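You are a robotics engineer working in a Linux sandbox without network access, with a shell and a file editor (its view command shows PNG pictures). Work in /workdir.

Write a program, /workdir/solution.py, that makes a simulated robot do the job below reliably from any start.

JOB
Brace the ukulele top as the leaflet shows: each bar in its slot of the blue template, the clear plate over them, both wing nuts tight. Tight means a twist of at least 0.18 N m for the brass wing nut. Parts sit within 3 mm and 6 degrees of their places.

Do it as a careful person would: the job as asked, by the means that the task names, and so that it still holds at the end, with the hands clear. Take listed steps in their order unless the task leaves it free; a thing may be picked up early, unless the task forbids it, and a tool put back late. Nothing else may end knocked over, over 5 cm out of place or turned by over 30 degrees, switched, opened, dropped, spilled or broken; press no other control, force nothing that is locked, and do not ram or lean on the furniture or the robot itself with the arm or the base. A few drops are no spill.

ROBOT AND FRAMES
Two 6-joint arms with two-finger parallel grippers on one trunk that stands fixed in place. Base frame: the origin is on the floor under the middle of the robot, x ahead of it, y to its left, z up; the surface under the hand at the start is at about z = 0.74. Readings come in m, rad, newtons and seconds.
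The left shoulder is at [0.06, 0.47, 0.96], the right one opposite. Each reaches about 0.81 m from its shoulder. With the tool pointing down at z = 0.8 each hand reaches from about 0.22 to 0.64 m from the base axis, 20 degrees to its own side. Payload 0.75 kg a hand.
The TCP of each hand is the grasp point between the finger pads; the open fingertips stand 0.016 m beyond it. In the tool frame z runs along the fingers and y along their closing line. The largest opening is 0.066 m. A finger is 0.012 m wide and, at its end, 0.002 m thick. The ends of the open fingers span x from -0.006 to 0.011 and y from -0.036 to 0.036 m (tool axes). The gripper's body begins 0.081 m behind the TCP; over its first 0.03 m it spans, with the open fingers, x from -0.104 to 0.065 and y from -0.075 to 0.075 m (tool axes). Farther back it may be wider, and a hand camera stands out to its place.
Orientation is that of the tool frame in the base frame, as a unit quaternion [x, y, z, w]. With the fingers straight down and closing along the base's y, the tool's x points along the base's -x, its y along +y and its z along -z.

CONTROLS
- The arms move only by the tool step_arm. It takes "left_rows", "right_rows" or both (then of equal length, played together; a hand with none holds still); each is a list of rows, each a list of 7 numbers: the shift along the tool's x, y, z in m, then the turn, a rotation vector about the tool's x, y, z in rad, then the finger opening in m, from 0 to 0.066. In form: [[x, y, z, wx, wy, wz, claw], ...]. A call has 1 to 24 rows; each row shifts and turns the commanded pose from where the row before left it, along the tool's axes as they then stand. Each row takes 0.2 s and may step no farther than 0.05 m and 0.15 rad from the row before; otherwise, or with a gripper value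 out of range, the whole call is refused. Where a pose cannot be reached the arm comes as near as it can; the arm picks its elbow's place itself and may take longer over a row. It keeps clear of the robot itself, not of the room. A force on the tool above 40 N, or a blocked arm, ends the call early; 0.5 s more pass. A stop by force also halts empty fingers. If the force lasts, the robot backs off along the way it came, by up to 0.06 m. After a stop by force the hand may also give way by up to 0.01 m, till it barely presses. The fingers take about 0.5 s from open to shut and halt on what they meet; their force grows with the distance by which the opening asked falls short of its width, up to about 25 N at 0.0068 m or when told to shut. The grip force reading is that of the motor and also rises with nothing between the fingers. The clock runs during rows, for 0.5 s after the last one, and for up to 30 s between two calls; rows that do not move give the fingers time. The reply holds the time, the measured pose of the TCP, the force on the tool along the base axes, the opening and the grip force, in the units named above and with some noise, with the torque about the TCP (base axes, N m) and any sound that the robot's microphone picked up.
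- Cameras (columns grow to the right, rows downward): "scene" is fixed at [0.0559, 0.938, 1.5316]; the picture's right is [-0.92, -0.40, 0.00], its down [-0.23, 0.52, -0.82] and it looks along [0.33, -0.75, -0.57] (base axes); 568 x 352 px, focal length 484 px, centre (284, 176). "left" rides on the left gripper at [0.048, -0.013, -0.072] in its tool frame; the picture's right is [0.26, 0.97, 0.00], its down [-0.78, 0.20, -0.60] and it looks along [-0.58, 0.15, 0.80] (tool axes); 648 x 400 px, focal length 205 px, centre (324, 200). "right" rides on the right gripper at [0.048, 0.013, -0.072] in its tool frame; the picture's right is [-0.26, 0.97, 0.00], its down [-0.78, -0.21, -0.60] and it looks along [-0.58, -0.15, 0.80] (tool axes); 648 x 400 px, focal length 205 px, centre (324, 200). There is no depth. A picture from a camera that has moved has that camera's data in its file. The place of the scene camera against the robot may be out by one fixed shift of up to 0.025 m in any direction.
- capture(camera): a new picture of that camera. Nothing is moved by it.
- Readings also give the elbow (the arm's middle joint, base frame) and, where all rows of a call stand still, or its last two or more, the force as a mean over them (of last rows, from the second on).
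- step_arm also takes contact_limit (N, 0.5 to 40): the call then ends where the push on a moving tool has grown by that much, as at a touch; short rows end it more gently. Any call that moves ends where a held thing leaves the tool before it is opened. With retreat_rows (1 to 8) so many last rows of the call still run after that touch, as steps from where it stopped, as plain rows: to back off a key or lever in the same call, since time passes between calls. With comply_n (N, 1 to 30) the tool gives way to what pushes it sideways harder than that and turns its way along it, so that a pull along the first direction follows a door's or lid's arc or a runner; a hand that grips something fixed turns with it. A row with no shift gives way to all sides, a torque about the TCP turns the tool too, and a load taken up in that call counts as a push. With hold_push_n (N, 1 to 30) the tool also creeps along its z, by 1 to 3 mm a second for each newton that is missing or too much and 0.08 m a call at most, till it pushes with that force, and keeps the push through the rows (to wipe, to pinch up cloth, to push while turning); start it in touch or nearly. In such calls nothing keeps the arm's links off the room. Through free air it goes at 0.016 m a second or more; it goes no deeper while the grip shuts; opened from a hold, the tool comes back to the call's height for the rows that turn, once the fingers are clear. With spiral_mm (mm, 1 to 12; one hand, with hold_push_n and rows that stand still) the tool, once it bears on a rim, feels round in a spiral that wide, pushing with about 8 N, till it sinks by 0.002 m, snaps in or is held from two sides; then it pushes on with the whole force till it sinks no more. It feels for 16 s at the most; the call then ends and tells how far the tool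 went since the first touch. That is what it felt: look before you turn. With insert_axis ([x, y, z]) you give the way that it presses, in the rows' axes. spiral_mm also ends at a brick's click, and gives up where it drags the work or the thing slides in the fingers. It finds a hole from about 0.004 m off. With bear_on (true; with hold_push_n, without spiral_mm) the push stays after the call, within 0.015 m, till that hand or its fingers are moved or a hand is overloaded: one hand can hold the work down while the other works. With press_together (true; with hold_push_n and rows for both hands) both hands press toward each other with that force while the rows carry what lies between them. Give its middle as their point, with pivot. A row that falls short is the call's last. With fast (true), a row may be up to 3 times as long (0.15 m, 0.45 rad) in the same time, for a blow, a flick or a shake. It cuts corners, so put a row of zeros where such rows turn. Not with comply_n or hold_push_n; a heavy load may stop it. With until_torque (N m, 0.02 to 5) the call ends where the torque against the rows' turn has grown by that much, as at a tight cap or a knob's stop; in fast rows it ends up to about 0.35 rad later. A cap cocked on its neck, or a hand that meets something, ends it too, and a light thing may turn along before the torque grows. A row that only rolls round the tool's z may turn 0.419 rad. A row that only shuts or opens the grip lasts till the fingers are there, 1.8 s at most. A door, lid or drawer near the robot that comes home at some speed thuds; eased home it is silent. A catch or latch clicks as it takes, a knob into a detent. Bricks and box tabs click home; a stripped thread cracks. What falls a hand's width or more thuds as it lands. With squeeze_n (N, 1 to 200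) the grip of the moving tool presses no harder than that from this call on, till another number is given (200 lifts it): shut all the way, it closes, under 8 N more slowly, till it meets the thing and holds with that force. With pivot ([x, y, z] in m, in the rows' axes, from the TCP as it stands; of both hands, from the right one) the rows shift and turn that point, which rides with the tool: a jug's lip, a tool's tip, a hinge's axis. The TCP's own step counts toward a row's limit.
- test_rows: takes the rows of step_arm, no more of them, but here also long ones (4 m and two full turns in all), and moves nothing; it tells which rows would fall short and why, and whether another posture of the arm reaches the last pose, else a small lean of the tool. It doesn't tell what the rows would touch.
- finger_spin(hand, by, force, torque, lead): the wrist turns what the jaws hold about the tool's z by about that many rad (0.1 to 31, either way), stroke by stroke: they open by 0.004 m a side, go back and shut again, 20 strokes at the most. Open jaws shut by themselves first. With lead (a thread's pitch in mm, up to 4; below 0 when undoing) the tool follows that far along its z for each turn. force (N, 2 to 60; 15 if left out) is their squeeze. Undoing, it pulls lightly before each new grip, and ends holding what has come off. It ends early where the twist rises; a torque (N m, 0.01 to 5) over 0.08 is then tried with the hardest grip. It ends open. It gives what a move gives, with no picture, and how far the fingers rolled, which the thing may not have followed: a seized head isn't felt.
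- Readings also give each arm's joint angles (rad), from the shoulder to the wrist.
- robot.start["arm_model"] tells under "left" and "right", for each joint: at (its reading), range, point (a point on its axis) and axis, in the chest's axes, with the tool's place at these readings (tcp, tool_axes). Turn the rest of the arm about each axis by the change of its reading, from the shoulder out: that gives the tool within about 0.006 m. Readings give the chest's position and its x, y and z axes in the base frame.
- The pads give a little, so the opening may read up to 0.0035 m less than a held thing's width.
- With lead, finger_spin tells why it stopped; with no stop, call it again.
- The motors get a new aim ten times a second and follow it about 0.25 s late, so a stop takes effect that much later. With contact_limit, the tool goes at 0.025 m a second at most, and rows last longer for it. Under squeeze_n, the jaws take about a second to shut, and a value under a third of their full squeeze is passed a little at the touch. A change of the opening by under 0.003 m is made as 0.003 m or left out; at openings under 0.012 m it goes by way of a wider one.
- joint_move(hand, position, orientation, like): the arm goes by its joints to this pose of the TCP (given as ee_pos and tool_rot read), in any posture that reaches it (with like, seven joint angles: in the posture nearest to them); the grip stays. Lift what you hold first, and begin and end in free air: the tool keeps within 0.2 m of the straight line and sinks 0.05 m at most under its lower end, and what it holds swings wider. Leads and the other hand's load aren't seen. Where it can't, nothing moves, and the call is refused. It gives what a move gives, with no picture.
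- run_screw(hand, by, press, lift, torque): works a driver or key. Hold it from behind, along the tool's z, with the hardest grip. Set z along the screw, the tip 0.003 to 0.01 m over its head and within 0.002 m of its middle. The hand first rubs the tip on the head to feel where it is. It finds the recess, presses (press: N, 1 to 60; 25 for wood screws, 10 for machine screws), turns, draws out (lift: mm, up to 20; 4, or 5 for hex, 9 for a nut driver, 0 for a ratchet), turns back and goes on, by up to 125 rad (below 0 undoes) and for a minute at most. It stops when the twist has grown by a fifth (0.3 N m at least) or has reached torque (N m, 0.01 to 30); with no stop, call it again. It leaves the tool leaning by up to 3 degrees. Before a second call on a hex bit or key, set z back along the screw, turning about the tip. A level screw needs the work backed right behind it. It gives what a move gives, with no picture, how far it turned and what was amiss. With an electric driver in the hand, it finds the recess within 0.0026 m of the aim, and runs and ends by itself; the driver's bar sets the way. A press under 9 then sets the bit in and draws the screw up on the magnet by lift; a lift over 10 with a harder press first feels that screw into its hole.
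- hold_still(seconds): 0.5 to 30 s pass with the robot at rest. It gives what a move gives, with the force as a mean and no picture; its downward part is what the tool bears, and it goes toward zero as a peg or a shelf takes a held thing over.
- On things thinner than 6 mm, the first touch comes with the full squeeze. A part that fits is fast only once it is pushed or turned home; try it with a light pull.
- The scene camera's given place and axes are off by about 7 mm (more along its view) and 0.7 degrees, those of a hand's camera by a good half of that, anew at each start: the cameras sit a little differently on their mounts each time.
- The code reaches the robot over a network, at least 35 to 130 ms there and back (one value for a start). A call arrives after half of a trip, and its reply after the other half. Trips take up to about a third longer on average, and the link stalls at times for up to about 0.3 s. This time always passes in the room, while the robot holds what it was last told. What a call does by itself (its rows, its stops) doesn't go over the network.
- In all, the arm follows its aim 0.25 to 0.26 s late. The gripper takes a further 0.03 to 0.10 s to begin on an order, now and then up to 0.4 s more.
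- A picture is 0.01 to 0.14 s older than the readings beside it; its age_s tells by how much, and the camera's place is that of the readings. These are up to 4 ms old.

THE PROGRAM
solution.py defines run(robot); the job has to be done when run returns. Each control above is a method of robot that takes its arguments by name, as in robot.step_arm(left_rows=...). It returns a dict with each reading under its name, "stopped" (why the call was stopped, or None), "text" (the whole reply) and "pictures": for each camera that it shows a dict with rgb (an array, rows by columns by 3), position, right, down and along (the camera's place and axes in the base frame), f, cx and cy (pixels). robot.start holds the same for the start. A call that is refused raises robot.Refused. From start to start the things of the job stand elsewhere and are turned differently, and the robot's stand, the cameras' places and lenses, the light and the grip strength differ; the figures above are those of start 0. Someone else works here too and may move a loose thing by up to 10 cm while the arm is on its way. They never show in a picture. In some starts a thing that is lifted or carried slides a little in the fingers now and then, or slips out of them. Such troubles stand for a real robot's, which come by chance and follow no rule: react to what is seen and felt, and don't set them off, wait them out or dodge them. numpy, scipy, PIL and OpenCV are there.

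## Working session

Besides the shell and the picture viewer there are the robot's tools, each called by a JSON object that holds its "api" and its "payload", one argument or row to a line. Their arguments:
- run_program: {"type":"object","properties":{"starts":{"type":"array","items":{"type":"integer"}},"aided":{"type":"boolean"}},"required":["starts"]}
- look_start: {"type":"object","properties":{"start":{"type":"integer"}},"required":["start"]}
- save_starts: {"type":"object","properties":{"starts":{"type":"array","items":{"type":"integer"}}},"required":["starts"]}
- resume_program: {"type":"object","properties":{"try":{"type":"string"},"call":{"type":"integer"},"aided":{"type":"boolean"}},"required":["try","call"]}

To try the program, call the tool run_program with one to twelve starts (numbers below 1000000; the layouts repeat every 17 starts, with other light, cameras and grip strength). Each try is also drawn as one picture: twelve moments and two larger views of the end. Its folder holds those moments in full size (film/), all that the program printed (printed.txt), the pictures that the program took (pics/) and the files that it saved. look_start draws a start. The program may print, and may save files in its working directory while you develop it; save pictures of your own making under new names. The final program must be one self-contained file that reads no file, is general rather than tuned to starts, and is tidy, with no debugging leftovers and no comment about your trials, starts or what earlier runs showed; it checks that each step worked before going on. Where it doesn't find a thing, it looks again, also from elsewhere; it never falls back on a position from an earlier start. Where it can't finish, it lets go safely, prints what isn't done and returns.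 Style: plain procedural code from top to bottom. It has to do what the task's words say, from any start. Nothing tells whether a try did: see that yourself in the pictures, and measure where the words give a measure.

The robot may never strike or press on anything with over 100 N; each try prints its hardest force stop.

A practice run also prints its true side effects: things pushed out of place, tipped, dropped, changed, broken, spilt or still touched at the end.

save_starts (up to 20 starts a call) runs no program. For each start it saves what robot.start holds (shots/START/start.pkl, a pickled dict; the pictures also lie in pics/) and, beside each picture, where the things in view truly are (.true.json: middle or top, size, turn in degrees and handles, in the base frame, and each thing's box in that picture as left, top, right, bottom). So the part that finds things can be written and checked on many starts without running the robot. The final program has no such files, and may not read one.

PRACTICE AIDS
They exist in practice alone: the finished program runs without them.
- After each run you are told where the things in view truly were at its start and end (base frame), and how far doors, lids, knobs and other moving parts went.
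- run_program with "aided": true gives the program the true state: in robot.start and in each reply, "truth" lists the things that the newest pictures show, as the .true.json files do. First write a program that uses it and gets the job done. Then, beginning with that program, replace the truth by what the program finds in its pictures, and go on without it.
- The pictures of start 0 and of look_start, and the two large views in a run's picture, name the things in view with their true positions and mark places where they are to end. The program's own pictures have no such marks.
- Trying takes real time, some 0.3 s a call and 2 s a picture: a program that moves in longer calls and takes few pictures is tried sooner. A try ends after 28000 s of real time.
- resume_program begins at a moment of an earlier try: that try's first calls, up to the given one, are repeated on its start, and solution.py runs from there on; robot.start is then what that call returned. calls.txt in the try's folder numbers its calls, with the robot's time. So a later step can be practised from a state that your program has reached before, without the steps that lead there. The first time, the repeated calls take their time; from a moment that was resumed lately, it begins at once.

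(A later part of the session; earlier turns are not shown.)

```bash
cd /workdir && grep -v -E "calib|candidate|stops so far| down |stroke|twist|seated\?" runs/017_start50/log.txt | cut -c1-200 | awk -F'[][ ]' '$2>326 && $2<420' | head -40; echo; grep -v -E "calib|candidate|stops so far| down |stroke|twist|seated\?" runs/017_start50/log.txt | cut -c1-200 | sed -n '/STEP plate/,$p' | head -70
```

```text
[682 1649s] STEP plate
[686 1658s] study plate (174.9,0.2,25.9 y90.0 p-0.2 r0.5) 0.694 (175,0,20 y-90 T0)
[686 1658s] plan plate 4.621 left (10.5,3.2,13.3 y169.2 p26.0 r-156.5) 41.122 9.982
[689 1667s] refine plate (175.0,-1.9,26.7 y90.2 p0.8 r-0.2) 0.542 [ 0.1  -2.09  0.78] (175,0,20 y-90 T0)
[695 1677s] gap plate 22.8 [-0.62 -0.63  0.21] [-7.9  3.7  3.2]
[699 1682s]   slid? 0.553 [ -2.9   -0.18   4.11 -24.15   4.17  -1.19]
[699 1682s] grip plate 0.6 [  0.35  -0.56   2.63 -54.76   5.56 -17.49] (177.0,-2.7,62.3 y89.6 p0.9 r-17.4) (178,0,55 y-91 T18)
[699 1682s] held plate 1.417
[702 1689s]   slid? 0.59 [-2.16  0.43 -1.71 12.52 49.54  2.27]
[702 1689s] grip plate 0.592 [-2.09  0.49 -1.33  9.68 42.04  1.83] (6.9,3.4,99.1 y92.1 p-2.6 r-0.4) (7,4,93 y-88 T1)
[702 1689s] aim (7.2,-0.1,-0.2 y2.5 p-0.1 r-0.0) (7,1,37 y-88 T0)
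[702 1689s] MARK aimed
[717 1708s]   tipped 4.5 (8,1,71 y-87 T4)
[720 1713s]   slid? 0.657 [-0.82 -0.12  0.09 17.34 10.62 -1.13]
[720 1713s] grip plate 0.657 [-0.77 -0.12  0.09 17.44 10.18 -1.04] (7.5,2.8,98.2 y93.2 p-0.7 r-1.0) (8,3,92 y-87 T2)
[720 1713s] aim (7.0,0.3,0.1 y2.3 p-0.2 r-0.2) (7,1,37 y-88 T0)
[720 1713s] MARK aimed
[731 1728s]   slid? 0.675 [ 0.47 -0.07  0.26 14.5  11.23  7.46]
[731 1728s] grip plate 0.63 [-2.57  0.04 -0.55 -1.35  7.57  2.08] (7.2,3.1,92.4 y92.7 p-0.2 r0.4) (8,1,87 y-87 T1)
[731 1728s] aim (7.0,0.2,-0.3 y2.2 p-0.5 r-0.2) (7,1,37 y-88 T0)
[731 1728s] MARK aimed
[743 1743s]   slid? 0.644 [ 3.54 -0.14  0.61 14.92  9.28  4.29]
[743 1743s] grip plate 0.644 [ 3.54 -0.14  0.61 14.92  9.28  4.29] (7.3,-3.0,95.1 y92.4 p-0.3 r-0.1) (7,-2,89 y-88 T1)
[743 1743s] aim (7.2,0.3,-0.3 y2.2 p-0.5 r-0.2) (7,1,37 y-88 T0)
[743 1743s] MARK aimed
[755 1757s]   tipped -0.5 (8,0,68 y-88 T1)
[762 1770s] plate laid 0.606 [0.45 1.88 1.01] (7.3,-1.6,60.5 y91.9 p-0.3 r1.6) (8,0,55 y-88 T0)
[762 1770s] MARK plate laid
[762 1770s] STEP right nut
[767 1785s] study wing nut (-79.6,-234.2,15.5 y107.0 p-0.4 r0.2) 0.903 (-79,-234,15 y-73 T0)
[767 1785s] plan wing nut 1.504 right (1.4,0.0,11.2 y180.0 p-7.0 r180.0) 31.0 6.0
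[769 1790s] refine wing nut (-79.5,-234.4,16.1 y106.3 p0.3 r0.3) 0.83 [ 0.07 -0.21  0.57] (-79,-234,15 y-73 T0)
[772 1796s] gap wing nut 13.9 [0.61 0.63 0.17] [-1.8 -2.9  3.7]
[775 1798s] grip wing nut 0.837 [  0.35   0.15  -0.12  -9.84   0.54 -27.35] (-79.9,-234.4,56.0 y108.0 p0.0 r0.8) (-79,-234,56 y-73 T1)
[775 1798s] held wing nut 0.133
[777 1802s] grip wing nut 0.873 [-0.05 -0.1   0.34 -9.89 -2.24  6.13] (12.9,-146.6,89.8 y46.9 p0.2 r0.6) (14,-146,89 y-134 T1)
[777 1802s] aim (7.4,1.4,-0.3 y1.6 p0.5 r0.4) (7,1,37 y-88 T0)
[777 1802s] MARK aimed
[795 1828s] nut seen 0.878 (11.8,-145.5,65.2 y46.4 p-0.0 r-0.6) (12,-145,65 y-133 T0)
[795 1828s] MARK nut started
[797 1831s] refine wing nut (11.9,-145.6,65.1 y45.6 p-0.0 r0.3) 0.806 [ 0.5  -0.27 -0.08] (12,-145,65 y-133 T0)
[900 2054s] SETBACK right nut the fingers missed the wing nut's hub
[905 2065s] nut seen 0.858 (9.8,-145.7,57.3 y150.3 p0.3 r0.3) (10,-146,57 y150 T0)
[905 2065s] MARK nut started
[907 2071s] refine wing nut (10.7,-145.7,57.1 y148.4 p-0.2 r-0.4) 0.803 [ 0.06 -0.3  -0.15] (10,-146,57 y150 T0)
[926 2109s] SETBACK right nut the fingers missed the wing nut's hub
[931 2123s] nut seen 0.772 (10.3,-145.2,56.0 y146.3 p-0.4 r-0.6) (11,-145,56 y146 T0)
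[931 2123s] MARK nut started
[933 2131s] refine wing nut (10.6,-144.9,56.3 y145.2 p-0.1 r0.4) 0.786 [0.12 0.38 0.29] (11,-145,56 y146 T0)
[939 2144s] STOPPED step_arm stopped in row 17 (right hand): the torque grew by the amount asked; the commanded pose is now the measured one
[939 2144s] TEXT step_arm stopped in row 17 (right hand): the torque grew by the amount asked; the commanded pose is now the measured one
[939 2144s] MARK nut bears
[946 2159s] nut seen 0.799 (9.8,-145.4,56.0 y10.3 p0.2 r0.3) (10,-145,55 y10 T0)
[946 2159s] MARK nut tight
[946 2159s] STEP left nut
[951 2174s] study wing nut (138.6,-255.0,7.8 y4.2 p-18.6 r90.3) 0.797 (139,-254,7 y-176 T90)
[951 2174s] plan wing nut 12.371 right (-6.5,17.6,-4.1 y-147.4 p0.1 r-89.8) 19.064 5.5
[953 2180s] refine wing nut (138.0,-255.1,8.3 y3.7 p-18.9 r90.6) 0.823 [-0.58 -0.08  0.5 ] (139,-254,7 y-176 T90)
[959 2190s] gap wing nut 8.6 [ 0.08 -0.52  1.86] [-3.5 -1.9  0.8]
[963 2194s]   slid? 0.957 [   2.83    0.01   -0.75   14.06 -178.63   -7.11]
[963 2194s] grip wing nut 0.957 [   2.83    0.01   -0.75   14.06 -178.63   -7.11] (135.3,-253.1,51.4 y3.8 p-8.6 r89.7) (136,-252,50 y-175 T90)
[963 2194s] held wing nut inf
[963 2194s] spot wing nut 5.637 (-70.2,-201.6,17.9 y48.8 p-9.6 r24.3)
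[965 2202s] grip wing nut 0.867 [ 0.12 -0.01 -0.26  5.01 -4.76  0.72] (-68.6,-195.5,46.6 y48.4 p-8.9 r23.4) (-67,-195,47 y-131 T26)
[975 2223s] study wing nut (-75.4,-198.6,15.4 y49.0 p-0.2 r-1.3) 0.894 (-75,-198,15 y-131 T0)
[975 2223s] plan wing nut 10.549 right (5.3,0.0,10.3 y180.0 p7.0 r180.0) 31.0 6.0
[977 2227s] refine wing nut (-75.5,-198.5,14.9 y49.2 p0.3 r0.1) 0.782 [-0.07  0.11 -0.61] (-75,-198,15 y-131 T0)
[982 2235s] gap wing nut 13.9 [-0.06 -2.01  1.58] [0.6 1.2 1.3]
[986 2239s] grip wing nut 0.89 [ -0.7    0.13  -1.78 -21.81  -3.61  -4.53] (-76.8,-197.1,59.8 y49.2 p0.1 r1.5) (-76,-197,59 y-131 T1)
[986 2239s] held wing nut inf
```

```bash
cd /workdir && grep -v -E "calib|candidate|stops so far| down |stroke|twist|seated\?" runs/017_start46/log.txt | cut -c1-200 | sed -n '/STEP plate/,$p' | head -70;  grep -B6 -A12 "not where" runs/017_start46/log.txt | cut -c1-160 | head -40
```

```text
[289 635s] STEP plate
[293 641s] study plate (175.4,-0.7,24.8 y90.0 p-0.1 r0.1) 0.878 (175,0,20 y-90 T0)
[293 641s] plan plate 1.155 left (7.2,1.2,9.8 y178.3 p13.9 r-172.8) 38.045 15.0
[296 649s] refine plate (175.2,-1.0,23.1 y90.1 p1.6 r0.1) 0.872 [-0.24 -0.26 -1.66] (175,0,20 y-90 T0)
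[300 656s] gap plate 20.7 [-1.06  0.91 -1.25] [ 0.9 -0.3  7.5]
[304 661s] grip plate 0.914 [  2.37   0.02  -0.27 -23.65  10.87  -1.75] (175.6,-2.1,61.9 y89.7 p1.5 r-5.5) (176,1,58 y-90 T5)
[304 661s] held plate 0.103
[307 668s] grip plate 0.804 [-1.71  0.01 -0.17 -0.26 14.64 -1.95] (2.0,3.4,98.3 y90.6 p-0.7 r-0.3) (2,4,96 y-89 T2)
[307 668s] aim (0.5,-0.1,-0.5 y0.1 p0.4 r-0.1) (0,0,37 y-90 T0)
[307 668s] MARK aimed
[320 682s]   tipped 0.5 (1,1,71 y-90 T1)
[327 696s] plate laid 0.793 [0.52 0.75 1.52] (0.9,-0.3,61.1 y90.0 p-0.2 r-0.3) (1,1,55 y-90 T0)
[327 696s] MARK plate laid
[327 696s] STEP right nut
[333 711s] study wing nut (153.5,-239.6,16.1 y-4.0 p-1.1 r13.8) 0.917 (153,-238,15 y-4 T14)
[333 711s] plan wing nut 1.468 right (0.0,0.0,10.5 y180.0 p0.0 r180.0) 31.0 6.0
[335 715s] refine wing nut (153.0,-239.8,16.7 y-3.6 p-1.0 r13.9) 0.886 [-0.52 -0.22  0.61] (153,-238,15 y-4 T14)
[338 720s] gap wing nut 13.8 [ 0.74 -0.38  0.74] [-2.5 -1.8  5.5]
[342 724s] grip wing nut 0.889 [ -0.38   0.02   0.31 -16.7   -6.17  -0.98] (155.3,-238.7,58.8 y-3.9 p-0.3 r15.0) (155,-238,57 y-4 T14)
[342 724s] held wing nut 0.074
[345 732s] grip wing nut 0.841 [  0.46   0.13  -0.88  -9.18 -13.14  -0.81] (2.1,-146.6,93.2 y135.3 p0.7 r0.8) (2,-146,92 y135 T1)
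[345 732s] aim (0.1,-1.5,-1.0 y-0.1 p-0.1 r-0.1) (0,0,37 y-90 T0)
[345 732s] MARK aimed
[362 756s] nut seen 0.843 (-0.3,-146.6,66.3 y134.6 p0.1 r0.2) (0,-146,65 y134 T0)
[362 756s] MARK nut started
[364 761s] refine wing nut (-0.4,-146.7,66.3 y134.3 p-0.0 r0.5) 0.852 [-0.98 -0.07  0.  ] (0,-146,65 y134 T0)
[478 997s] SETBACK right nut the fingers missed the wing nut's hub
[483 1009s] nut seen 0.794 (-1.1,-146.6,57.5 y156.7 p-0.1 r-0.6) (-1,-146,56 y-23 T0)
[483 1009s] MARK nut started
[485 1014s] refine wing nut (-0.5,-146.7,57.3 y158.0 p-0.6 r-0.4) 0.791 [-0.34 -0.05 -0.15] (-1,-146,56 y-23 T0)
[489 1021s] STOPPED step_arm stopped in row 10 (right hand): the torque grew by the amount asked; the commanded pose is now the measured one
[489 1021s] TEXT step_arm stopped in row 10 (right hand): the torque grew by the amount asked; the commanded pose is now the measured one
[489 1021s] MARK nut bears
[500 1034s] nut seen 0.785 (-4.0,-146.8,56.2 y98.1 p-0.2 r-1.3) (-4,-146,55 y-83 T0)
[500 1034s] MARK nut tight
[500 1034s] STEP left nut
[504 1042s] study wing nut (45.2,-215.6,15.6 y28.8 p-0.2 r0.1) 0.885 (45,-215,15 y28 T0)
[504 1042s] plan wing nut 5.862 right (0.0,0.0,10.5 y180.0 p0.0 r180.0) 31.0 6.0
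[506 1047s] refine wing nut (45.1,-215.7,15.9 y27.1 p-0.0 r0.1) 0.782 [-0.16 -0.11  0.37] (45,-215,15 y28 T0)
[511 1056s] gap wing nut 13.8 [0.98 0.47 0.94] [-1.9 -1.2  2.2]
[514 1059s] grip wing nut 0.911 [  0.16  -0.03  -0.45  -1.81  -5.48 -22.8 ] (46.4,-214.3,56.6 y28.5 p0.5 r0.2) (47,-214,56 y28 T0)
[514 1059s] held wing nut inf
[514 1059s] spot wing nut 0.111 (-85.7,-99.8,35.5 y89.4 p0.0 r0.0)
[516 1064s] grip wing nut 0.813 [-0.25 -0.09  0.37 20.46  0.62 -1.31] (-83.6,-99.9,60.9 y89.5 p-0.5 r-1.7) (-83,-100,62 y89 T1)
[525 1079s] study wing nut (-85.9,-99.8,34.9 y88.7 p0.6 r0.0) 0.855 (-86,-100,36 y89 T0)
[525 1079s] plan wing nut 1.538 left (5.3,0.0,10.3 y180.0 p7.0 r180.0) 31.0 6.0
[528 1090s] refine wing nut (-86.0,-99.4,35.1 y89.1 p0.1 r-0.3) 0.81 [-0.11  0.43 -0.44] (-86,-100,36 y89 T0)
[532 1097s] gap wing nut 13.8 [-0.31 -0.41  0.81] [ 1.2 -2.3  1.9]
[536 1100s] grip wing nut 0.82 [-0.14  0.1   0.56 21.46 -2.38  2.  ] (-85.7,-100.0,75.4 y89.6 p0.3 r-1.5) (-85,-100,77 y90 T0)
[536 1100s] held wing nut 0.028
[539 1107s] grip wing nut 0.767 [ 0.07 -0.07 -0.07 -0.05 -8.67  1.35] (-2.0,143.6,91.7 y-45.5 p0.8 r-0.0) (-2,144,93 y-45 T1)
[539 1107s] aim (-0.2,-0.6,-0.4 y-0.7 p0.2 r-0.1) (-1,0,37 y-91 T0)
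[539 1107s] MARK aimed
[548 1118s] grip wing nut 0.747 [ 0.02 -0.01 -0.06 -2.84  0.23  2.09] (1.6,145.6,90.9 y-45.8 p-0.3 r0.4) (2,146,92 y-45 T2)
[548 1118s] aim (-0.6,-0.1,-0.6 y-0.5 p0.0 r0.2) (-1,0,37 y-91 T0)
[548 1118s] MARK aimed
[557 1128s] grip wing nut 0.797 [-0.1  -0.03  0.06 -6.19  6.81 -1.8 ] (0.1,146.1,88.5 y-45.4 p-1.0 r0.8) (0,146,89 y-45 T3)
[557 1128s] aim (-0.2,-0.2,-0.5 y-0.4 p0.1 r0.2) (-1,0,37 y-91 T0)
[557 1128s] MARK aimed
[565 1137s] grip wing nut 0.787 [ 0.07 -0.01 -0.08  2.13  9.31 -2.66] (0.3,145.5,89.9 y-45.2 p-1.0 r0.2) (0,146,91 y-45 T3)
[565 1137s] aim (0.2,-0.3,-0.5 y-0.3 p0.1 r0.1) (-1,0,37 y-91 T0)
[565 1137s] MARK aimed
[571 1145s] SETBACK left nut the wing nut does not go over the stud
[574 1149s] held wing nut 0.025
[574 1149s] spot wing nut 0.063 (38.3,199.5,15.5 y-45.3 p0.0 r0.0)
[576 1152s] grip wing nut 0.846 [ -0.19   0.     0.15 -13.68  14.21  -2.14] (36.8,199.9,39.4 y-45.2 p-0.8 r0.7) (37,200,40 y-45 T4)
[584 1165s] study wing nut (37.9,199.7,15.5 y-45.2 p0.5 r-0.1) 0.907 (37,200,15 y-45 T0)
[584 1165s] plan wing nut 1.748 left (-5.3,0.0,10.3 y0.0 p7.0 r180.0) 31.0 6.0
[587 1173s] refine wing nut (37.6,199.7,15.2 y-44.2 p0.1 r-0.2) 0.789 [-0.22  0.01 -0.25] (37,200,15 y-45 T0)
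[592 1180s] gap wing nut 13.8 [ 1.19 -0.98  1.31] [-0.9  0.7  1.7]
[84 218s]   above [-1.8   0.16  4.38] (-1.1,0.2,15.0 y-0.0 p-6.7 r179.4)
[92 236s] seated? 0 0.839 [0.43 0.52 0.49] [0.57 0.74] (0,-91,36 y0 T0) (0.3,-91.8,36.4 y0.2 p0.0 r0.0)
[92 236s] MARK bar seated
[92 236s] STEP slot 1
[97 248s] study short cross bar (170.0,229.8,19.4 y91.5 p-0.2 r-127.4) -0.177 (182,217,13 y-89 T0)
[101 257s] study short cross bar (181.9,220.8,7.4 y92.8 p-13.4 r-179.7) 0.382 (182,217,13 y-89 T0)
[101 257s] SETBACK slot 1 the short cross bar is not where it was seen
[119 298s] candidate short cross bar (184.6,216.7,12.0 y90.9 p-2.0 r-17.1) 0.699
[119 298s] candidate short cross bar (96.3,70.9,32.1 y90.6 p-4.2 r-27.5) 0.102
[119 298s] candidate short cross bar (57.2,-161.8,20.1 y-179.2 p-0.9 r-140.2) 0.194
[119 298s] candidate short cross bar (62.3,-150.7,26.6 y-0.2 p0.2 r102.3) 0.188
[119 298s] candidate short cross bar (57.5,-151.6,25.5 y0.4 p0.6 r-83.4) 0.218
[124 314s] study short cross bar (182.8,216.3,13.3 y91.5 p-0.2 r-1.1) 0.93 (182,217,13 y-89 T0)
[124 314s] plan short cross bar 1.013 left (3.4,0.0,14.0 y180.0 p0.0 r180.0) 25.0 8.5
[126 320s] refine short cross bar (182.3,216.4,13.4 y91.6 p0.6 r0.1) 0.962 [-0.53  0.09 -0.06] (182,217,13 y-89 T0)
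[132 329s] gap short cross bar 7.8 [ 0.79 -0.94  1.7 ] [-5.1  1.3  2.7]
[136 333s] grip short cross bar 0.916 [  0.32   0.13  -0.05 -18.08  -9.72  -1.03] (181.9,216.4,54.2 y91.7 p1.3 r1.5) (182,217,54 y-88 T1)
[136 333s] held short cross bar 0.031
[138 338s] grip short cross bar 0.939 [ 0.32  0.02  0.04 12.4  -0.11  3.73] (-0.4,-2.2,58.2 y-0.0 p-0.1 r-0.7) (0,-2,59 y-180 T2)
```

```bash
cd /workdir && grep -v -E "calib|candidate|stops so far| down |stroke|twist|seated\?" runs/017_start50/log.txt | cut -c1-200 | sed -n '/STEP slot 6/,/STEP plate/p' | head -40; echo;  grep -v -E "calib|candidate|stops so far| down |stroke|twist|seated\?" runs/017_start50/log.txt | cut -c1-200 | tail -22; echo;  grep -v -E "calib|candidate|stops so far| down |stroke|twist|seated\?" runs/017_start46/log.txt | cut -c1-200 | grep -B7 "no place"; grep -E "stroke|twist" runs/017_start46/log.txt | cut -c1-120
```

```text
[326 785s] STEP slot 6
[451 1058s] study short brace (-88.5,-128.8,31.1 y89.9 p0.1 r53.2) 0.562 (27,106,36 y160 T0)
[455 1065s] study short brace (-88.6,-128.8,31.1 y90.0 p0.4 r51.9) 0.556 (27,106,36 y160 T0)
[455 1065s] plan short brace 11.07 right (14.4,13.9,1.7 y180.0 p-0.0 r-97.0) 29.756 5.5
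[457 1083s] refine short brace (-89.7,-129.1,31.1 y90.0 p0.3 r52.0) 0.731 [-1.13 -0.23  0.05] (27,106,36 y160 T0)
[462 1090s] gap short brace 0.0 [ 5.94 -2.3   1.93] [-2. -3.  3.]
[464 1094s] SETBACK slot 6 the fingers missed the short brace
[470 1103s] study short brace (-85.1,-129.3,31.6 y89.8 p-1.7 r-4.6) 0.634 (29,107,36 y161 T0)
[474 1110s] study short brace (-82.6,-129.3,29.0 y90.8 p0.2 r107.0) 0.564 (29,107,36 y161 T0)
[474 1110s] plan short brace 10.527 right (-13.6,14.1,0.0 y7.0 p0.0 r90.0) 29.0 5.5
[476 1130s] refine short brace (-82.2,-127.7,31.4 y90.8 p-0.1 r89.7) 0.542 [0.42 1.66 0.88] (29,107,36 y161 T0)
[480 1138s] gap short brace 0.0 [ 0.36 -0.18 -0.38] [ 0.8 -0.1  2.4]
[482 1141s] SETBACK slot 6 the fingers missed the short brace
[488 1153s] study short brace (-85.8,-129.1,33.8 y90.7 p-0.4 r-171.7) 0.589 (29,107,36 y161 T0)
[492 1160s] study short brace (-83.7,-129.5,33.3 y90.9 p0.6 r53.2) 0.585 (29,107,36 y161 T0)
[492 1160s] plan short brace 12.886 right (11.7,15.3,4.7 y180.0 p-0.0 r-104.0) 24.307 3.35
[494 1193s] refine short brace (-84.4,-130.0,33.6 y91.1 p0.6 r53.0) 0.718 [-0.7  -0.45  0.34] (29,107,36 y161 T0)
[497 1198s] gap short brace 0.0 [0.49 0.51 0.19] [-0.2 -0.7  2.3]
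[499 1202s] SETBACK slot 6 the fingers missed the short brace
[505 1211s] study short brace (-85.2,-129.7,32.9 y90.5 p-0.9 r-171.0) 0.616 (29,107,36 y161 T0)
[509 1219s] study short brace (-83.8,-129.8,34.1 y90.9 p0.7 r53.8) 0.592 (29,107,36 y161 T0)
[509 1219s] plan short brace 12.33 right (5.3,15.7,3.0 y173.1 p0.9 r-96.9) 23.756 3.35
[511 1250s] refine short brace (-85.0,-130.2,33.7 y91.3 p0.7 r53.9) 0.771 [-1.14 -0.39 -0.33] (29,107,36 y161 T0)
[514 1256s] gap short brace 0.0 [ 3.05 -1.57  1.45] [0.3 2.1 1.9]
[516 1259s] SETBACK slot 6 the fingers missed the short brace
[519 1266s] STEP check
[536 1303s] study short brace (-83.8,-130.2,33.0 y90.9 p-0.1 r9.2) 0.686 (29,107,36 y161 T0)
[536 1303s] plan short brace 1.459 left (-0.2,0.0,15.9 y0.0 p-21.0 r-180.0) 23.0 8.5
[539 1315s] refine short brace (-85.8,-124.8,34.3 y91.2 p-0.4 r0.1) 0.621 [-2.02  5.4   0.82] (29,107,36 y161 T0)
[543 1322s] gap short brace 0.0 [-0.98 -0.86  1.86] [-0.9  1.1  2.3]
[545 1326s] SETBACK check the fingers missed the short brace
[560 1359s] study short brace (-85.1,-129.7,35.5 y91.0 p0.3 r4.8) 0.667 (29,107,36 y161 T0)
[564 1366s] study short brace (-82.0,-129.8,31.6 y91.1 p0.6 r51.5) 0.567 (29,107,36 y161 T0)
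[564 1366s] plan short brace 11.162 right (5.3,14.0,1.7 y173.1 p0.9 r-96.9) 29.756 5.5
[566 1383s] refine short brace (-82.8,-130.4,31.5 y91.6 p0.6 r51.9) 0.681 [-0.78 -0.61 -0.1 ] (29,107,36 y161 T0)
[569 1388s] gap short brace 0.0 [ 6.93 -2.02  2.29] [-1.9 -0.8  2.7]
[571 1392s] SETBACK check the fingers missed the short brace
[591 1435s] study short brace (-78.2,-131.4,31.3 y91.9 p-0.2 r-175.2) 0.618 (30,107,36 y162 T0)
[595 1442s] study short brace (-76.8,-131.1,30.7 y92.0 p0.2 r52.2) 0.281 (30,107,36 y162 T0)
[595 1442s] SETBACK check the short brace is not where it was seen

[965 2202s] grip wing nut 0.867 [ 0.12 -0.01 -0.26  5.01 -4.76  0.72] (-68.6,-195.5,46.6 y48.4 p-8.9 r23.4) (-67,-195,47 y-131 T26)
[975 2223s] study wing nut (-75.4,-198.6,15.4 y49.0 p-0.2 r-1.3) 0.894 (-75,-198,15 y-131 T0)
[975 2223s] plan wing nut 10.549 right (5.3,0.0,10.3 y180.0 p7.0 r180.0) 31.0 6.0
[977 2227s] refine wing nut (-75.5,-198.5,14.9 y49.2 p0.3 r0.1) 0.782 [-0.07  0.11 -0.61] (-75,-198,15 y-131 T0)
[982 2235s] gap wing nut 13.9 [-0.06 -2.01  1.58] [0.6 1.2 1.3]
[986 2239s] grip wing nut 0.89 [ -0.7    0.13  -1.78 -21.81  -3.61  -4.53] (-76.8,-197.1,59.8 y49.2 p0.1 r1.5) (-76,-197,59 y-131 T1)
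[986 2239s] held wing nut inf
[986 2239s] spot wing nut inf None
[986 2239s] SETBACK left nut there is no place to stand the wing nut
[989 2245s] held wing nut inf
[989 2245s] spot wing nut inf None
[989 2245s] SETBACK left nut there is no place to stand the wing nut
[990 2248s] held wing nut inf
[990 2248s] spot wing nut inf None
[990 2248s] SETBACK left nut there is no place to stand the wing nut
[991 2250s] held wing nut inf
[991 2250s] spot wing nut inf None
[991 2250s] SETBACK left nut there is no place to stand the wing nut
[992 2253s] spot wing nut inf None
[994 2256s] grip wing nut 0.809 [ 0.11 -0.03 -0.23  0.59  0.59  8.21] (-76.5,-197.5,40.2 y48.9 p0.2 r-0.2) (-76,-197,39 y-131 T1)
[1001 2271s] MARK end
[1001 2271s] real time 3914.963 cpu 544.355

[683 1309s] MARK aimed
[693 1322s] grip wing nut 0.882 [ 0.06  0.02 -0.15  9.65  8.7   2.26] (2.6,147.7,88.1 y-135.6 p0.8 r0.1) (2,147,90 y-135 T4)
[693 1322s] aim None (-1,-1,37 y-91 T0)
[693 1322s] MARK aimed
[705 1339s] SETBACK left nut the wing nut does not go over the stud
[708 1343s] held wing nut inf
[708 1343s] spot wing nut inf None
[708 1343s] SETBACK left nut there is no place to stand the wing nut
[371 775s]   stroke 0 True 13.8 [ 0.38 -0.39 -0.22] [-0.02  0.09 -0.02]
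[376 785s]   stroke 1 True 13.8 [ 0.25 -0.32 -1.52] [ 0.24 -0.08  0.06]
[381 795s]   stroke 2 True 13.8 [ 0.15  0.14 -0.29] [-0.08  0.11  0.03]
[387 808s]   stroke 3 True 13.8 [-0.24  0.26 -0.81] [ 0.14 -0.06  0.05]
[393 821s]   stroke 4 True 13.8 [-0.14  0.13 -1.93] [ 0.12 -0.02  0.04]
[398 831s]   stroke 5 True 13.8 [ 0.45 -0.04 -1.49] [-0.01  0.12  0.  ]
[404 843s]   stroke 6 True 13.8 [-0.43  0.21 -1.51] [-0.04  0.14  0.02]
[410 856s]   stroke 7 True 13.8 [-0.72  0.52 -0.92] [ 0.08 -0.03  0.04]
[416 868s]   stroke 8 True 13.1 [-0.49  0.57 -1.76] [-0.14  0.12  0.03]
[421 879s]   stroke 9 True 12.9 [-0.15  0.19 -1.55] [-0.09  0.09  0.01]
[426 889s]   stroke 10 True 13.1 [-0.05 -0.16 -2.19] [0.01 0.04 0.  ]
[432 901s]   stroke 11 True 12.9 [-0.5  -0.08 -1.89] [-0.15  0.11  0.01]
[438 914s]   stroke 12 True 12.9 [-0.72  0.36  0.21] [-0.04  0.11  0.01]
[443 926s]   stroke 13 True 13.1 [-0.04  0.01 -0.83] [0.07 0.03 0.04]
[449 938s]   stroke 14 True 12.9 [-0.43  0.14 -1.08] [ 0.03 -0.04  0.05]
[455 950s]   stroke 15 True 13.1 [-1.15  1.02  0.4 ] [-0.21  0.14  0.03]
[460 961s]   stroke 16 True 12.9 [-0.24  0.48 -1.82] [-0.13  0.17 -0.02]
[465 972s]   stroke 17 True 12.9 [-1.1   0.73 -1.71] [0.04 0.02 0.06]
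[471 986s]   stroke 18 True 13.1 [ 1.21 -0.13 -2.73] [ 0.23 -0.09  0.05]
[489 1021s]   stroke 0 False 13.3 [-0.33  0.22 -0.34] [ 0.16 -0.13  0.03]
[490 1022s]   twist 0.39 -0.25 13.3
[491 1023s]   twist 0.37 -0.234 13.3
[492 1024s]   twist 0.44 -0.209 13.6
[493 1024s]   twist 0.44 -0.197 13.8
[494 1025s]   twist 0.47 -0.182 13.8
```

```bash
cd /workdir && for s in 36 37 39 40 41 48; do echo "== $s"; grep -E "nut seen|plate laid [0-9]|stroke|twist|SETBACK .* nut|STEP .* nut" runs/017_start$s/log.txt | cut -c1-110 | awk '/stroke/{n++; l=$0; next} /twist/{t=t" "$4; next} {if(n){print "   strokes",n,"last:",l; n=0}; if(t){print "   twist",t; t=""}; print}' | head -24; done; cat dev/exp9.py | head -60
```

```text
== 36
[1127 2895s] plate laid 0.704 [0.54 1.31 0.99] (1.9,-1.8,59.0 y89.9 p-0.1 r1.2) (3,-1,55 y-90 T0)
[1127 2895s] STEP right nut
[1190 3039s] nut seen 0.798 (1.7,-146.3,66.2 y1.4 p-0.1 r-0.1) (1,-146,65 y1 T0)
   strokes 17 last: [1285 3267s]   stroke 16 False 13.1 [-1.32 -0.01 -1.86] [ 0.04 -0.15  0.02]
   twist  0.41 0.45
[1293 3284s] nut seen 0.813 (-3.7,-145.6,59.3 y140.9 p-2.1 r-0.6) (-3,-146,57 y141 T0)
[1293 3284s] STEP left nut
[1353 3414s] nut seen 0.871 (3.5,145.0,68.0 y88.2 p1.6 r-0.8) (4,145,68 y-92 T2)
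   strokes 8 last: [1398 3529s]   stroke 7 False 13.1 [-0.56  0.21  0.79] [-0.12 -0.17 -0.01]
   twist  0.42 0.38 0.4 0.45
[1408 3548s] nut seen 0.852 (3.4,146.0,65.2 y96.1 p0.3 r-0.8) (4,146,65 y96 T0)
[1408 3548s] SETBACK left nut the wing nut has not come down on the plate
[1412 3559s] nut seen 0.832 (3.7,146.4,65.6 y96.3 p1.1 r-1.1) (4,146,65 y96 T0)
   strokes 2 last: [1424 3583s]   stroke 1 False 13.1 [ 0.81  0.66 -1.67] [-0.09 -0.25 -0.03]
   twist  0.21 0.31 0.32 0.3 0.34 0.31 0.36 0.45
[1438 3608s] nut seen 0.871 (3.1,146.0,65.3 y91.5 p-0.3 r-1.2) (4,147,65 y91 T0)
[1438 3608s] SETBACK left nut the wing nut has not come down on the plate
[1442 3619s] nut seen 0.871 (3.2,146.2,65.0 y91.4 p0.2 r-0.7) (4,147,65 y91 T0)
   strokes 1 last: [1451 3642s]   stroke 0 False 13.1 [ 1.32  2.82 -1.52] [-0.11 -0.24 -0.06]
   twist  0.28 0.28 0.26 0.38 0.25 0.34 0.27 0.38 0.32 0.37 0.4 0.43 0.37 0.48
[1471 3673s] nut seen 0.871 (3.3,146.8,65.0 y83.7 p0.2 r-1.2) (3,147,64 y84 T0)
[1471 3673s] SETBACK left nut the wing nut has not come down on the plate
[1475 3684s] nut seen 0.892 (3.3,146.6,65.5 y83.9 p-0.0 r-0.9) (3,147,64 y84 T0)
   strokes 1 last: [1482 3702s]   stroke 0 False 13.1 [ 0.99  2.92 -2.23] [-0.09 -0.23 -0.06]
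== 37
[364 790s] plate laid 0.756 [1.11 1.14 2.49] (0.0,-1.4,61.9 y-89.9 p0.4 r1.3) (1,-1,55 y90 T0)
[364 790s] STEP right nut
[419 872s] nut seen 0.894 (-0.7,-146.0,65.5 y45.4 p-0.4 r-0.7) (0,-146,65 y-134 T0)
   strokes 18 last: [521 1086s]   stroke 17 True 13.0 [-1.02  0.02 -3.21] [-0.13  0.12 -0.01]
[528 1097s] SETBACK right nut the fingers missed the wing nut's hub
[532 1106s] nut seen 0.761 (-1.8,-145.4,56.8 y160.4 p-0.0 r-0.8) (-1,-145,56 y-20 T0)
   strokes 3 last: [550 1146s]   stroke 2 False 13.0 [-0.08 -1.03 -3.25] [ 0.08 -0.1   0.02]
   twist  0.34 0.43 0.5
[559 1161s] nut seen 0.791 (-8.3,-147.2,56.9 y7.8 p-0.6 r-0.7) (-7,-147,55 y8 T0)
[559 1161s] STEP left nut
[587 1217s] SETBACK left nut the left arm stopped: out of reach
[588 1218s] SETBACK left nut the left arm stopped: out of reach
[589 1220s] SETBACK left nut the left arm stopped: out of reach
[590 1221s] SETBACK left nut the left arm stopped: out of reach
== 39
[659 1314s] plate laid 0.701 [1.19 0.27 3.09] (0.6,-0.3,61.7 y90.2 p0.9 r-0.7) (1,0,57 y-90 T1)
[659 1314s] STEP right nut
[694 1370s] nut seen 0.819 (0.3,-146.3,66.7 y135.0 p-0.5 r-0.9) (0,-147,65 y-45 T0)
   strokes 19 last: [790 1569s]   stroke 18 True 12.9 [-1.36  0.76 -1.12] [ 0.09 -0.1   0.06]
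[796 1579s] SETBACK right nut the fingers missed the wing nut's hub
[800 1589s] nut seen 0.793 (-0.4,-146.6,56.6 y142.1 p-1.0 r-0.0) (-1,-147,55 y142 T0)
   strokes 1 last: [807 1603s]   stroke 0 False 12.9 [-0.75 -0.32 -0.45] [ 0.14 -0.09 -0.05]
   twist  0.43 0.49
[810 1607s] SETBACK right nut the right arm stopped: out of reach
[816 1616s] nut seen 0.807 (-0.6,-147.0,56.1 y97.8 p0.8 r0.1) (-1,-147,55 y98 T0)
   strokes 1 last: [823 1629s]   stroke 0 False 12.9 [-0.16 -0.22 -0.  ] [ 0.12 -0.09 -0.04]
   twist  0.39 0.45
[831 1643s] nut seen 0.83 (-1.0,-146.6,55.4 y98.4 p0.6 r-0.3) (-1,-147,55 y98 T0)
[831 1643s] STEP left nut
[846 1674s] SETBACK left nut the right arm stopped: out of reach
[850 1682s] SETBACK left nut the right arm stopped: out of reach
[854 1689s] SETBACK left nut the right arm stopped: out of reach
[858 1696s] SETBACK left nut the right arm stopped: out of reach
== 40
[376 856s] plate laid 0.763 [0.63 1.37 5.61] (0.3,-1.3,63.7 y89.8 p1.2 r-1.0) (1,-1,59 y-90 T2)
[413 913s] plate laid 0.697 [0.67 1.05 2.66] (-0.8,-1.2,61.4 y90.1 p-0.8 r-0.6) (0,-1,55 y-90 T0)
[413 913s] STEP right nut
[417 925s] SETBACK right nut the right arm stopped: out of reach
[422 934s] SETBACK right nut the right arm stopped: out of reach
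[427 943s] SETBACK right nut the right arm stopped: out of reach
[432 952s] SETBACK right nut the right arm stopped: out of reach
[435 959s] STEP left nut
[438 966s] SETBACK left nut the right arm stopped: out of reach
[443 975s] SETBACK left nut the right arm stopped: out of reach
[448 984s] SETBACK left nut the right arm stopped: out of reach
[453 993s] SETBACK left nut the right arm stopped: out of reach
== 41
[648 1427s] plate laid 0.631 [1.5  2.32 7.09] (0.1,2.0,65.6 y89.5 p-0.9 r1.8) (1,1,58 y-90 T4)
[805 1631s] plate laid 0.634 [1.72 2.57 7.26] (-0.5,1.9,65.7 y89.3 p-1.0 r2.4) (1,1,58 y-90 T4)
[930 1812s] STEP right nut
[968 1876s] nut seen 0.828 (-2.1,-143.6,66.2 y136.6 p0.1 r-1.5) (-3,-143,65 y135 T0)
   strokes 13 last: [1044 2052s]   stroke 12 False 13.0 [ 0.17 -0.74  0.7 ] [ 0.05 -0.14 -0.11]
   twist  0.31 0.29 0.28 0.32 0.28 0.28 0.37 0.44 0.48
[1059 2071s] nut seen 0.741 (-3.8,-143.2,61.0 y136.3 p-1.2 r-2.0) (-4,-143,59 y135 T0)
[1059 2071s] STEP left nut
[1118 2175s] nut seen 0.802 (-1.1,149.1,65.4 y-0.3 p-0.9 r0.2) (-1,149,64 y180 T0)
   strokes 13 last: [1195 2331s]   stroke 12 False 13.0 [-0.83  0.92  2.77] [ 0.02  0.07 -0.19]
   twist  0.08 0.14 0.28 0.35 0.44 0.42 0.46
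[1208 2348s] nut seen 0.737 (4.4,148.1,58.4 y-0.6 p0.1 r0.7) (4,148,58 y179 T0)
== 48
[304 636s] plate laid 0.726 [1.49 0.33 1.41] (-1.0,-0.6,60.8 y90.4 p-0.3 r0.5) (0,0,55 y-90 T0)
[304 636s] STEP right nut
[339 698s] nut seen 0.837 (-0.0,-146.7,65.4 y45.4 p-0.0 r-0.4) (0,-146,65 y-134 T0)
   strokes 17 last: [432 900s]   stroke 16 True 12.8 [-1.04  0.58  0.29] [-0.29  0.04  0.08]
[439 912s] SETBACK right nut the fingers missed the wing nut's hub
[443 920s] nut seen 0.727 (-1.1,-145.7,57.1 y148.0 p-1.2 r0.4) (-1,-145,57 y148 T0)
   strokes 2 last: [456 951s]   stroke 1 True 13.7 [-0.13  0.1  -0.89] [ 0.26 -0.1   0.03]
[462 961s] SETBACK right nut the fingers missed the wing nut's hub
[466 970s] nut seen 0.742 (-1.1,-145.2,56.3 y159.1 p-0.4 r-0.3) (0,-145,56 y159 T0)
   strokes 1 last: [475 990s]   stroke 0 False 13.0 [ 0.59 -0.69 -1.25] [-0.11  0.    0.04]
   twist  0.3 0.35 0.27 0.39 0.37 0.45
[487 1006s] nut seen 0.772 (-1.4,-144.7,55.7 y9.2 p-0.3 r0.2) (-1,-144,55 y9 T0)
[487 1006s] STEP left nut
[616 1215s] SETBACK left nut the wing nut does not go over the stud
[676 1305s] SETBACK left nut the wing nut does not go over the stud
[745 1401s] SETBACK left nut the wing nut does not go over the stud
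[801 1479s] SETBACK left nut the wing nut does not go over the stud
def roll(h, angle, pace, **options):
    n = int(abs(angle) / pace) + 1
    return follow(h, [ARM[h]["goal"] + np.eye(6)[5] * angle * (i + 1) / n for i in range(n)], **options)

def take(h, thing, grip, opening):
    pose = compose(thing["pose"], grip)
    settle(h, shifted(pose, 0.018 * UP), tolerance=1.5 * MM)
    glide(h, pose, 0.003)
    set_fingers(h, 0)
    thing.update(hand=h, grip=hold_from_jaws(thing, h, tool(h)))
    return pose

def run(robot):
    resumed(robot); h = "right"; arm = ARM[h]; park("left"); K = "wing nut"
    opts = [(strain(h, compose(t["pose"], g)) + strain(h, shifted(compose(t["pose"], g), 0.04 * UP)), t, g) for t in JOB["things"] if t["kind"] == "wing nut" and t["tilt"] == 0 for c, g, w in grips("wing nut", UP) if c == 0]
    _, nut, grip = min(opts, key=lambda o: o[0])
    travel(h, shifted(compose(nut["pose"], grip), 0.035 * UP), 0.027)
    pose = take(h, nut, grip, 0.027)
    glide(h, shifted(pose, 0.04 * UP), 0.008); inspect_grip(nut, [look(h)])
    G = nut["grip"]
    def at(z, yaw, jig): return compose(jig, (np.array([0, -STUD_Y, z * MM]), about_z(yaw)))
    yaw = min(np.arange(0, 360, 10) * DEG, key=lambda a: abs(joints_for(h, compose(at(70, a, HERE), G))[5] + 1.57))
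    travel(h, compose(at(90, yaw, JOB["place"]), G)); v = look(h); inspect_grip(nut, [v]); jig = sight_jig(v) or JOB["place"]; log("jig", show(jig))
    G = nut["grip"]
    settle(h, compose(at(78.5, yaw, jig), G), 0.008 * UP, 0.8 * MM, 4)
    def res(tag, pic=True):
        if pic: look(h)
        log("NUT", tag, show(compose(invert(jig), compose(tool(h), invert(G)))), pic and true_near(K, np.array([0, -STUD_Y, 0.07])), pic and true_near("bracing jig", np.zeros(3)), round(arm["gap"] * 1000, 1), round(arm["q"][5], 3), round(inverse(h, arm["command"])[5] - arm["q"][5], 3), arm["force"], arm["torque"])
    res("above")
    glide(h, compose(at(72, yaw, jig), G), 0.0015); res("touch")
    glide(h, compose(at(63.5, yaw, jig), G), 0.0015); res("landed")
    mark("nut on")
    z = 65
    for k in range(34):
        ok = roll(h, np.pi, 0.2, until_torque=0.15); res(f"stroke {k}", k % 2 or not ok)
        if not ok: break
        set_fingers(h, 0.044, 0); roll(h, -np.pi, 0.4); z -= 0.5
        goal = compose(at(z, yaw, jig), grip); miss = difference(goal, tool(h))
        if norm(miss[:3]) > 1.5 * MM: settle(h, goal, 0.008 * UP, 1.0 * MM, 2); log("resettle", miss * 1000, difference(goal, tool(h)) * 1000)
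        set_fingers(h, 0, 0)
    mark("seat")
    for k in range(45):
        roll(h, 0.04, 0.021); res("tight", k % 5 == 4)
        if abs(arm["torque"][2]) > 1.5: break
```

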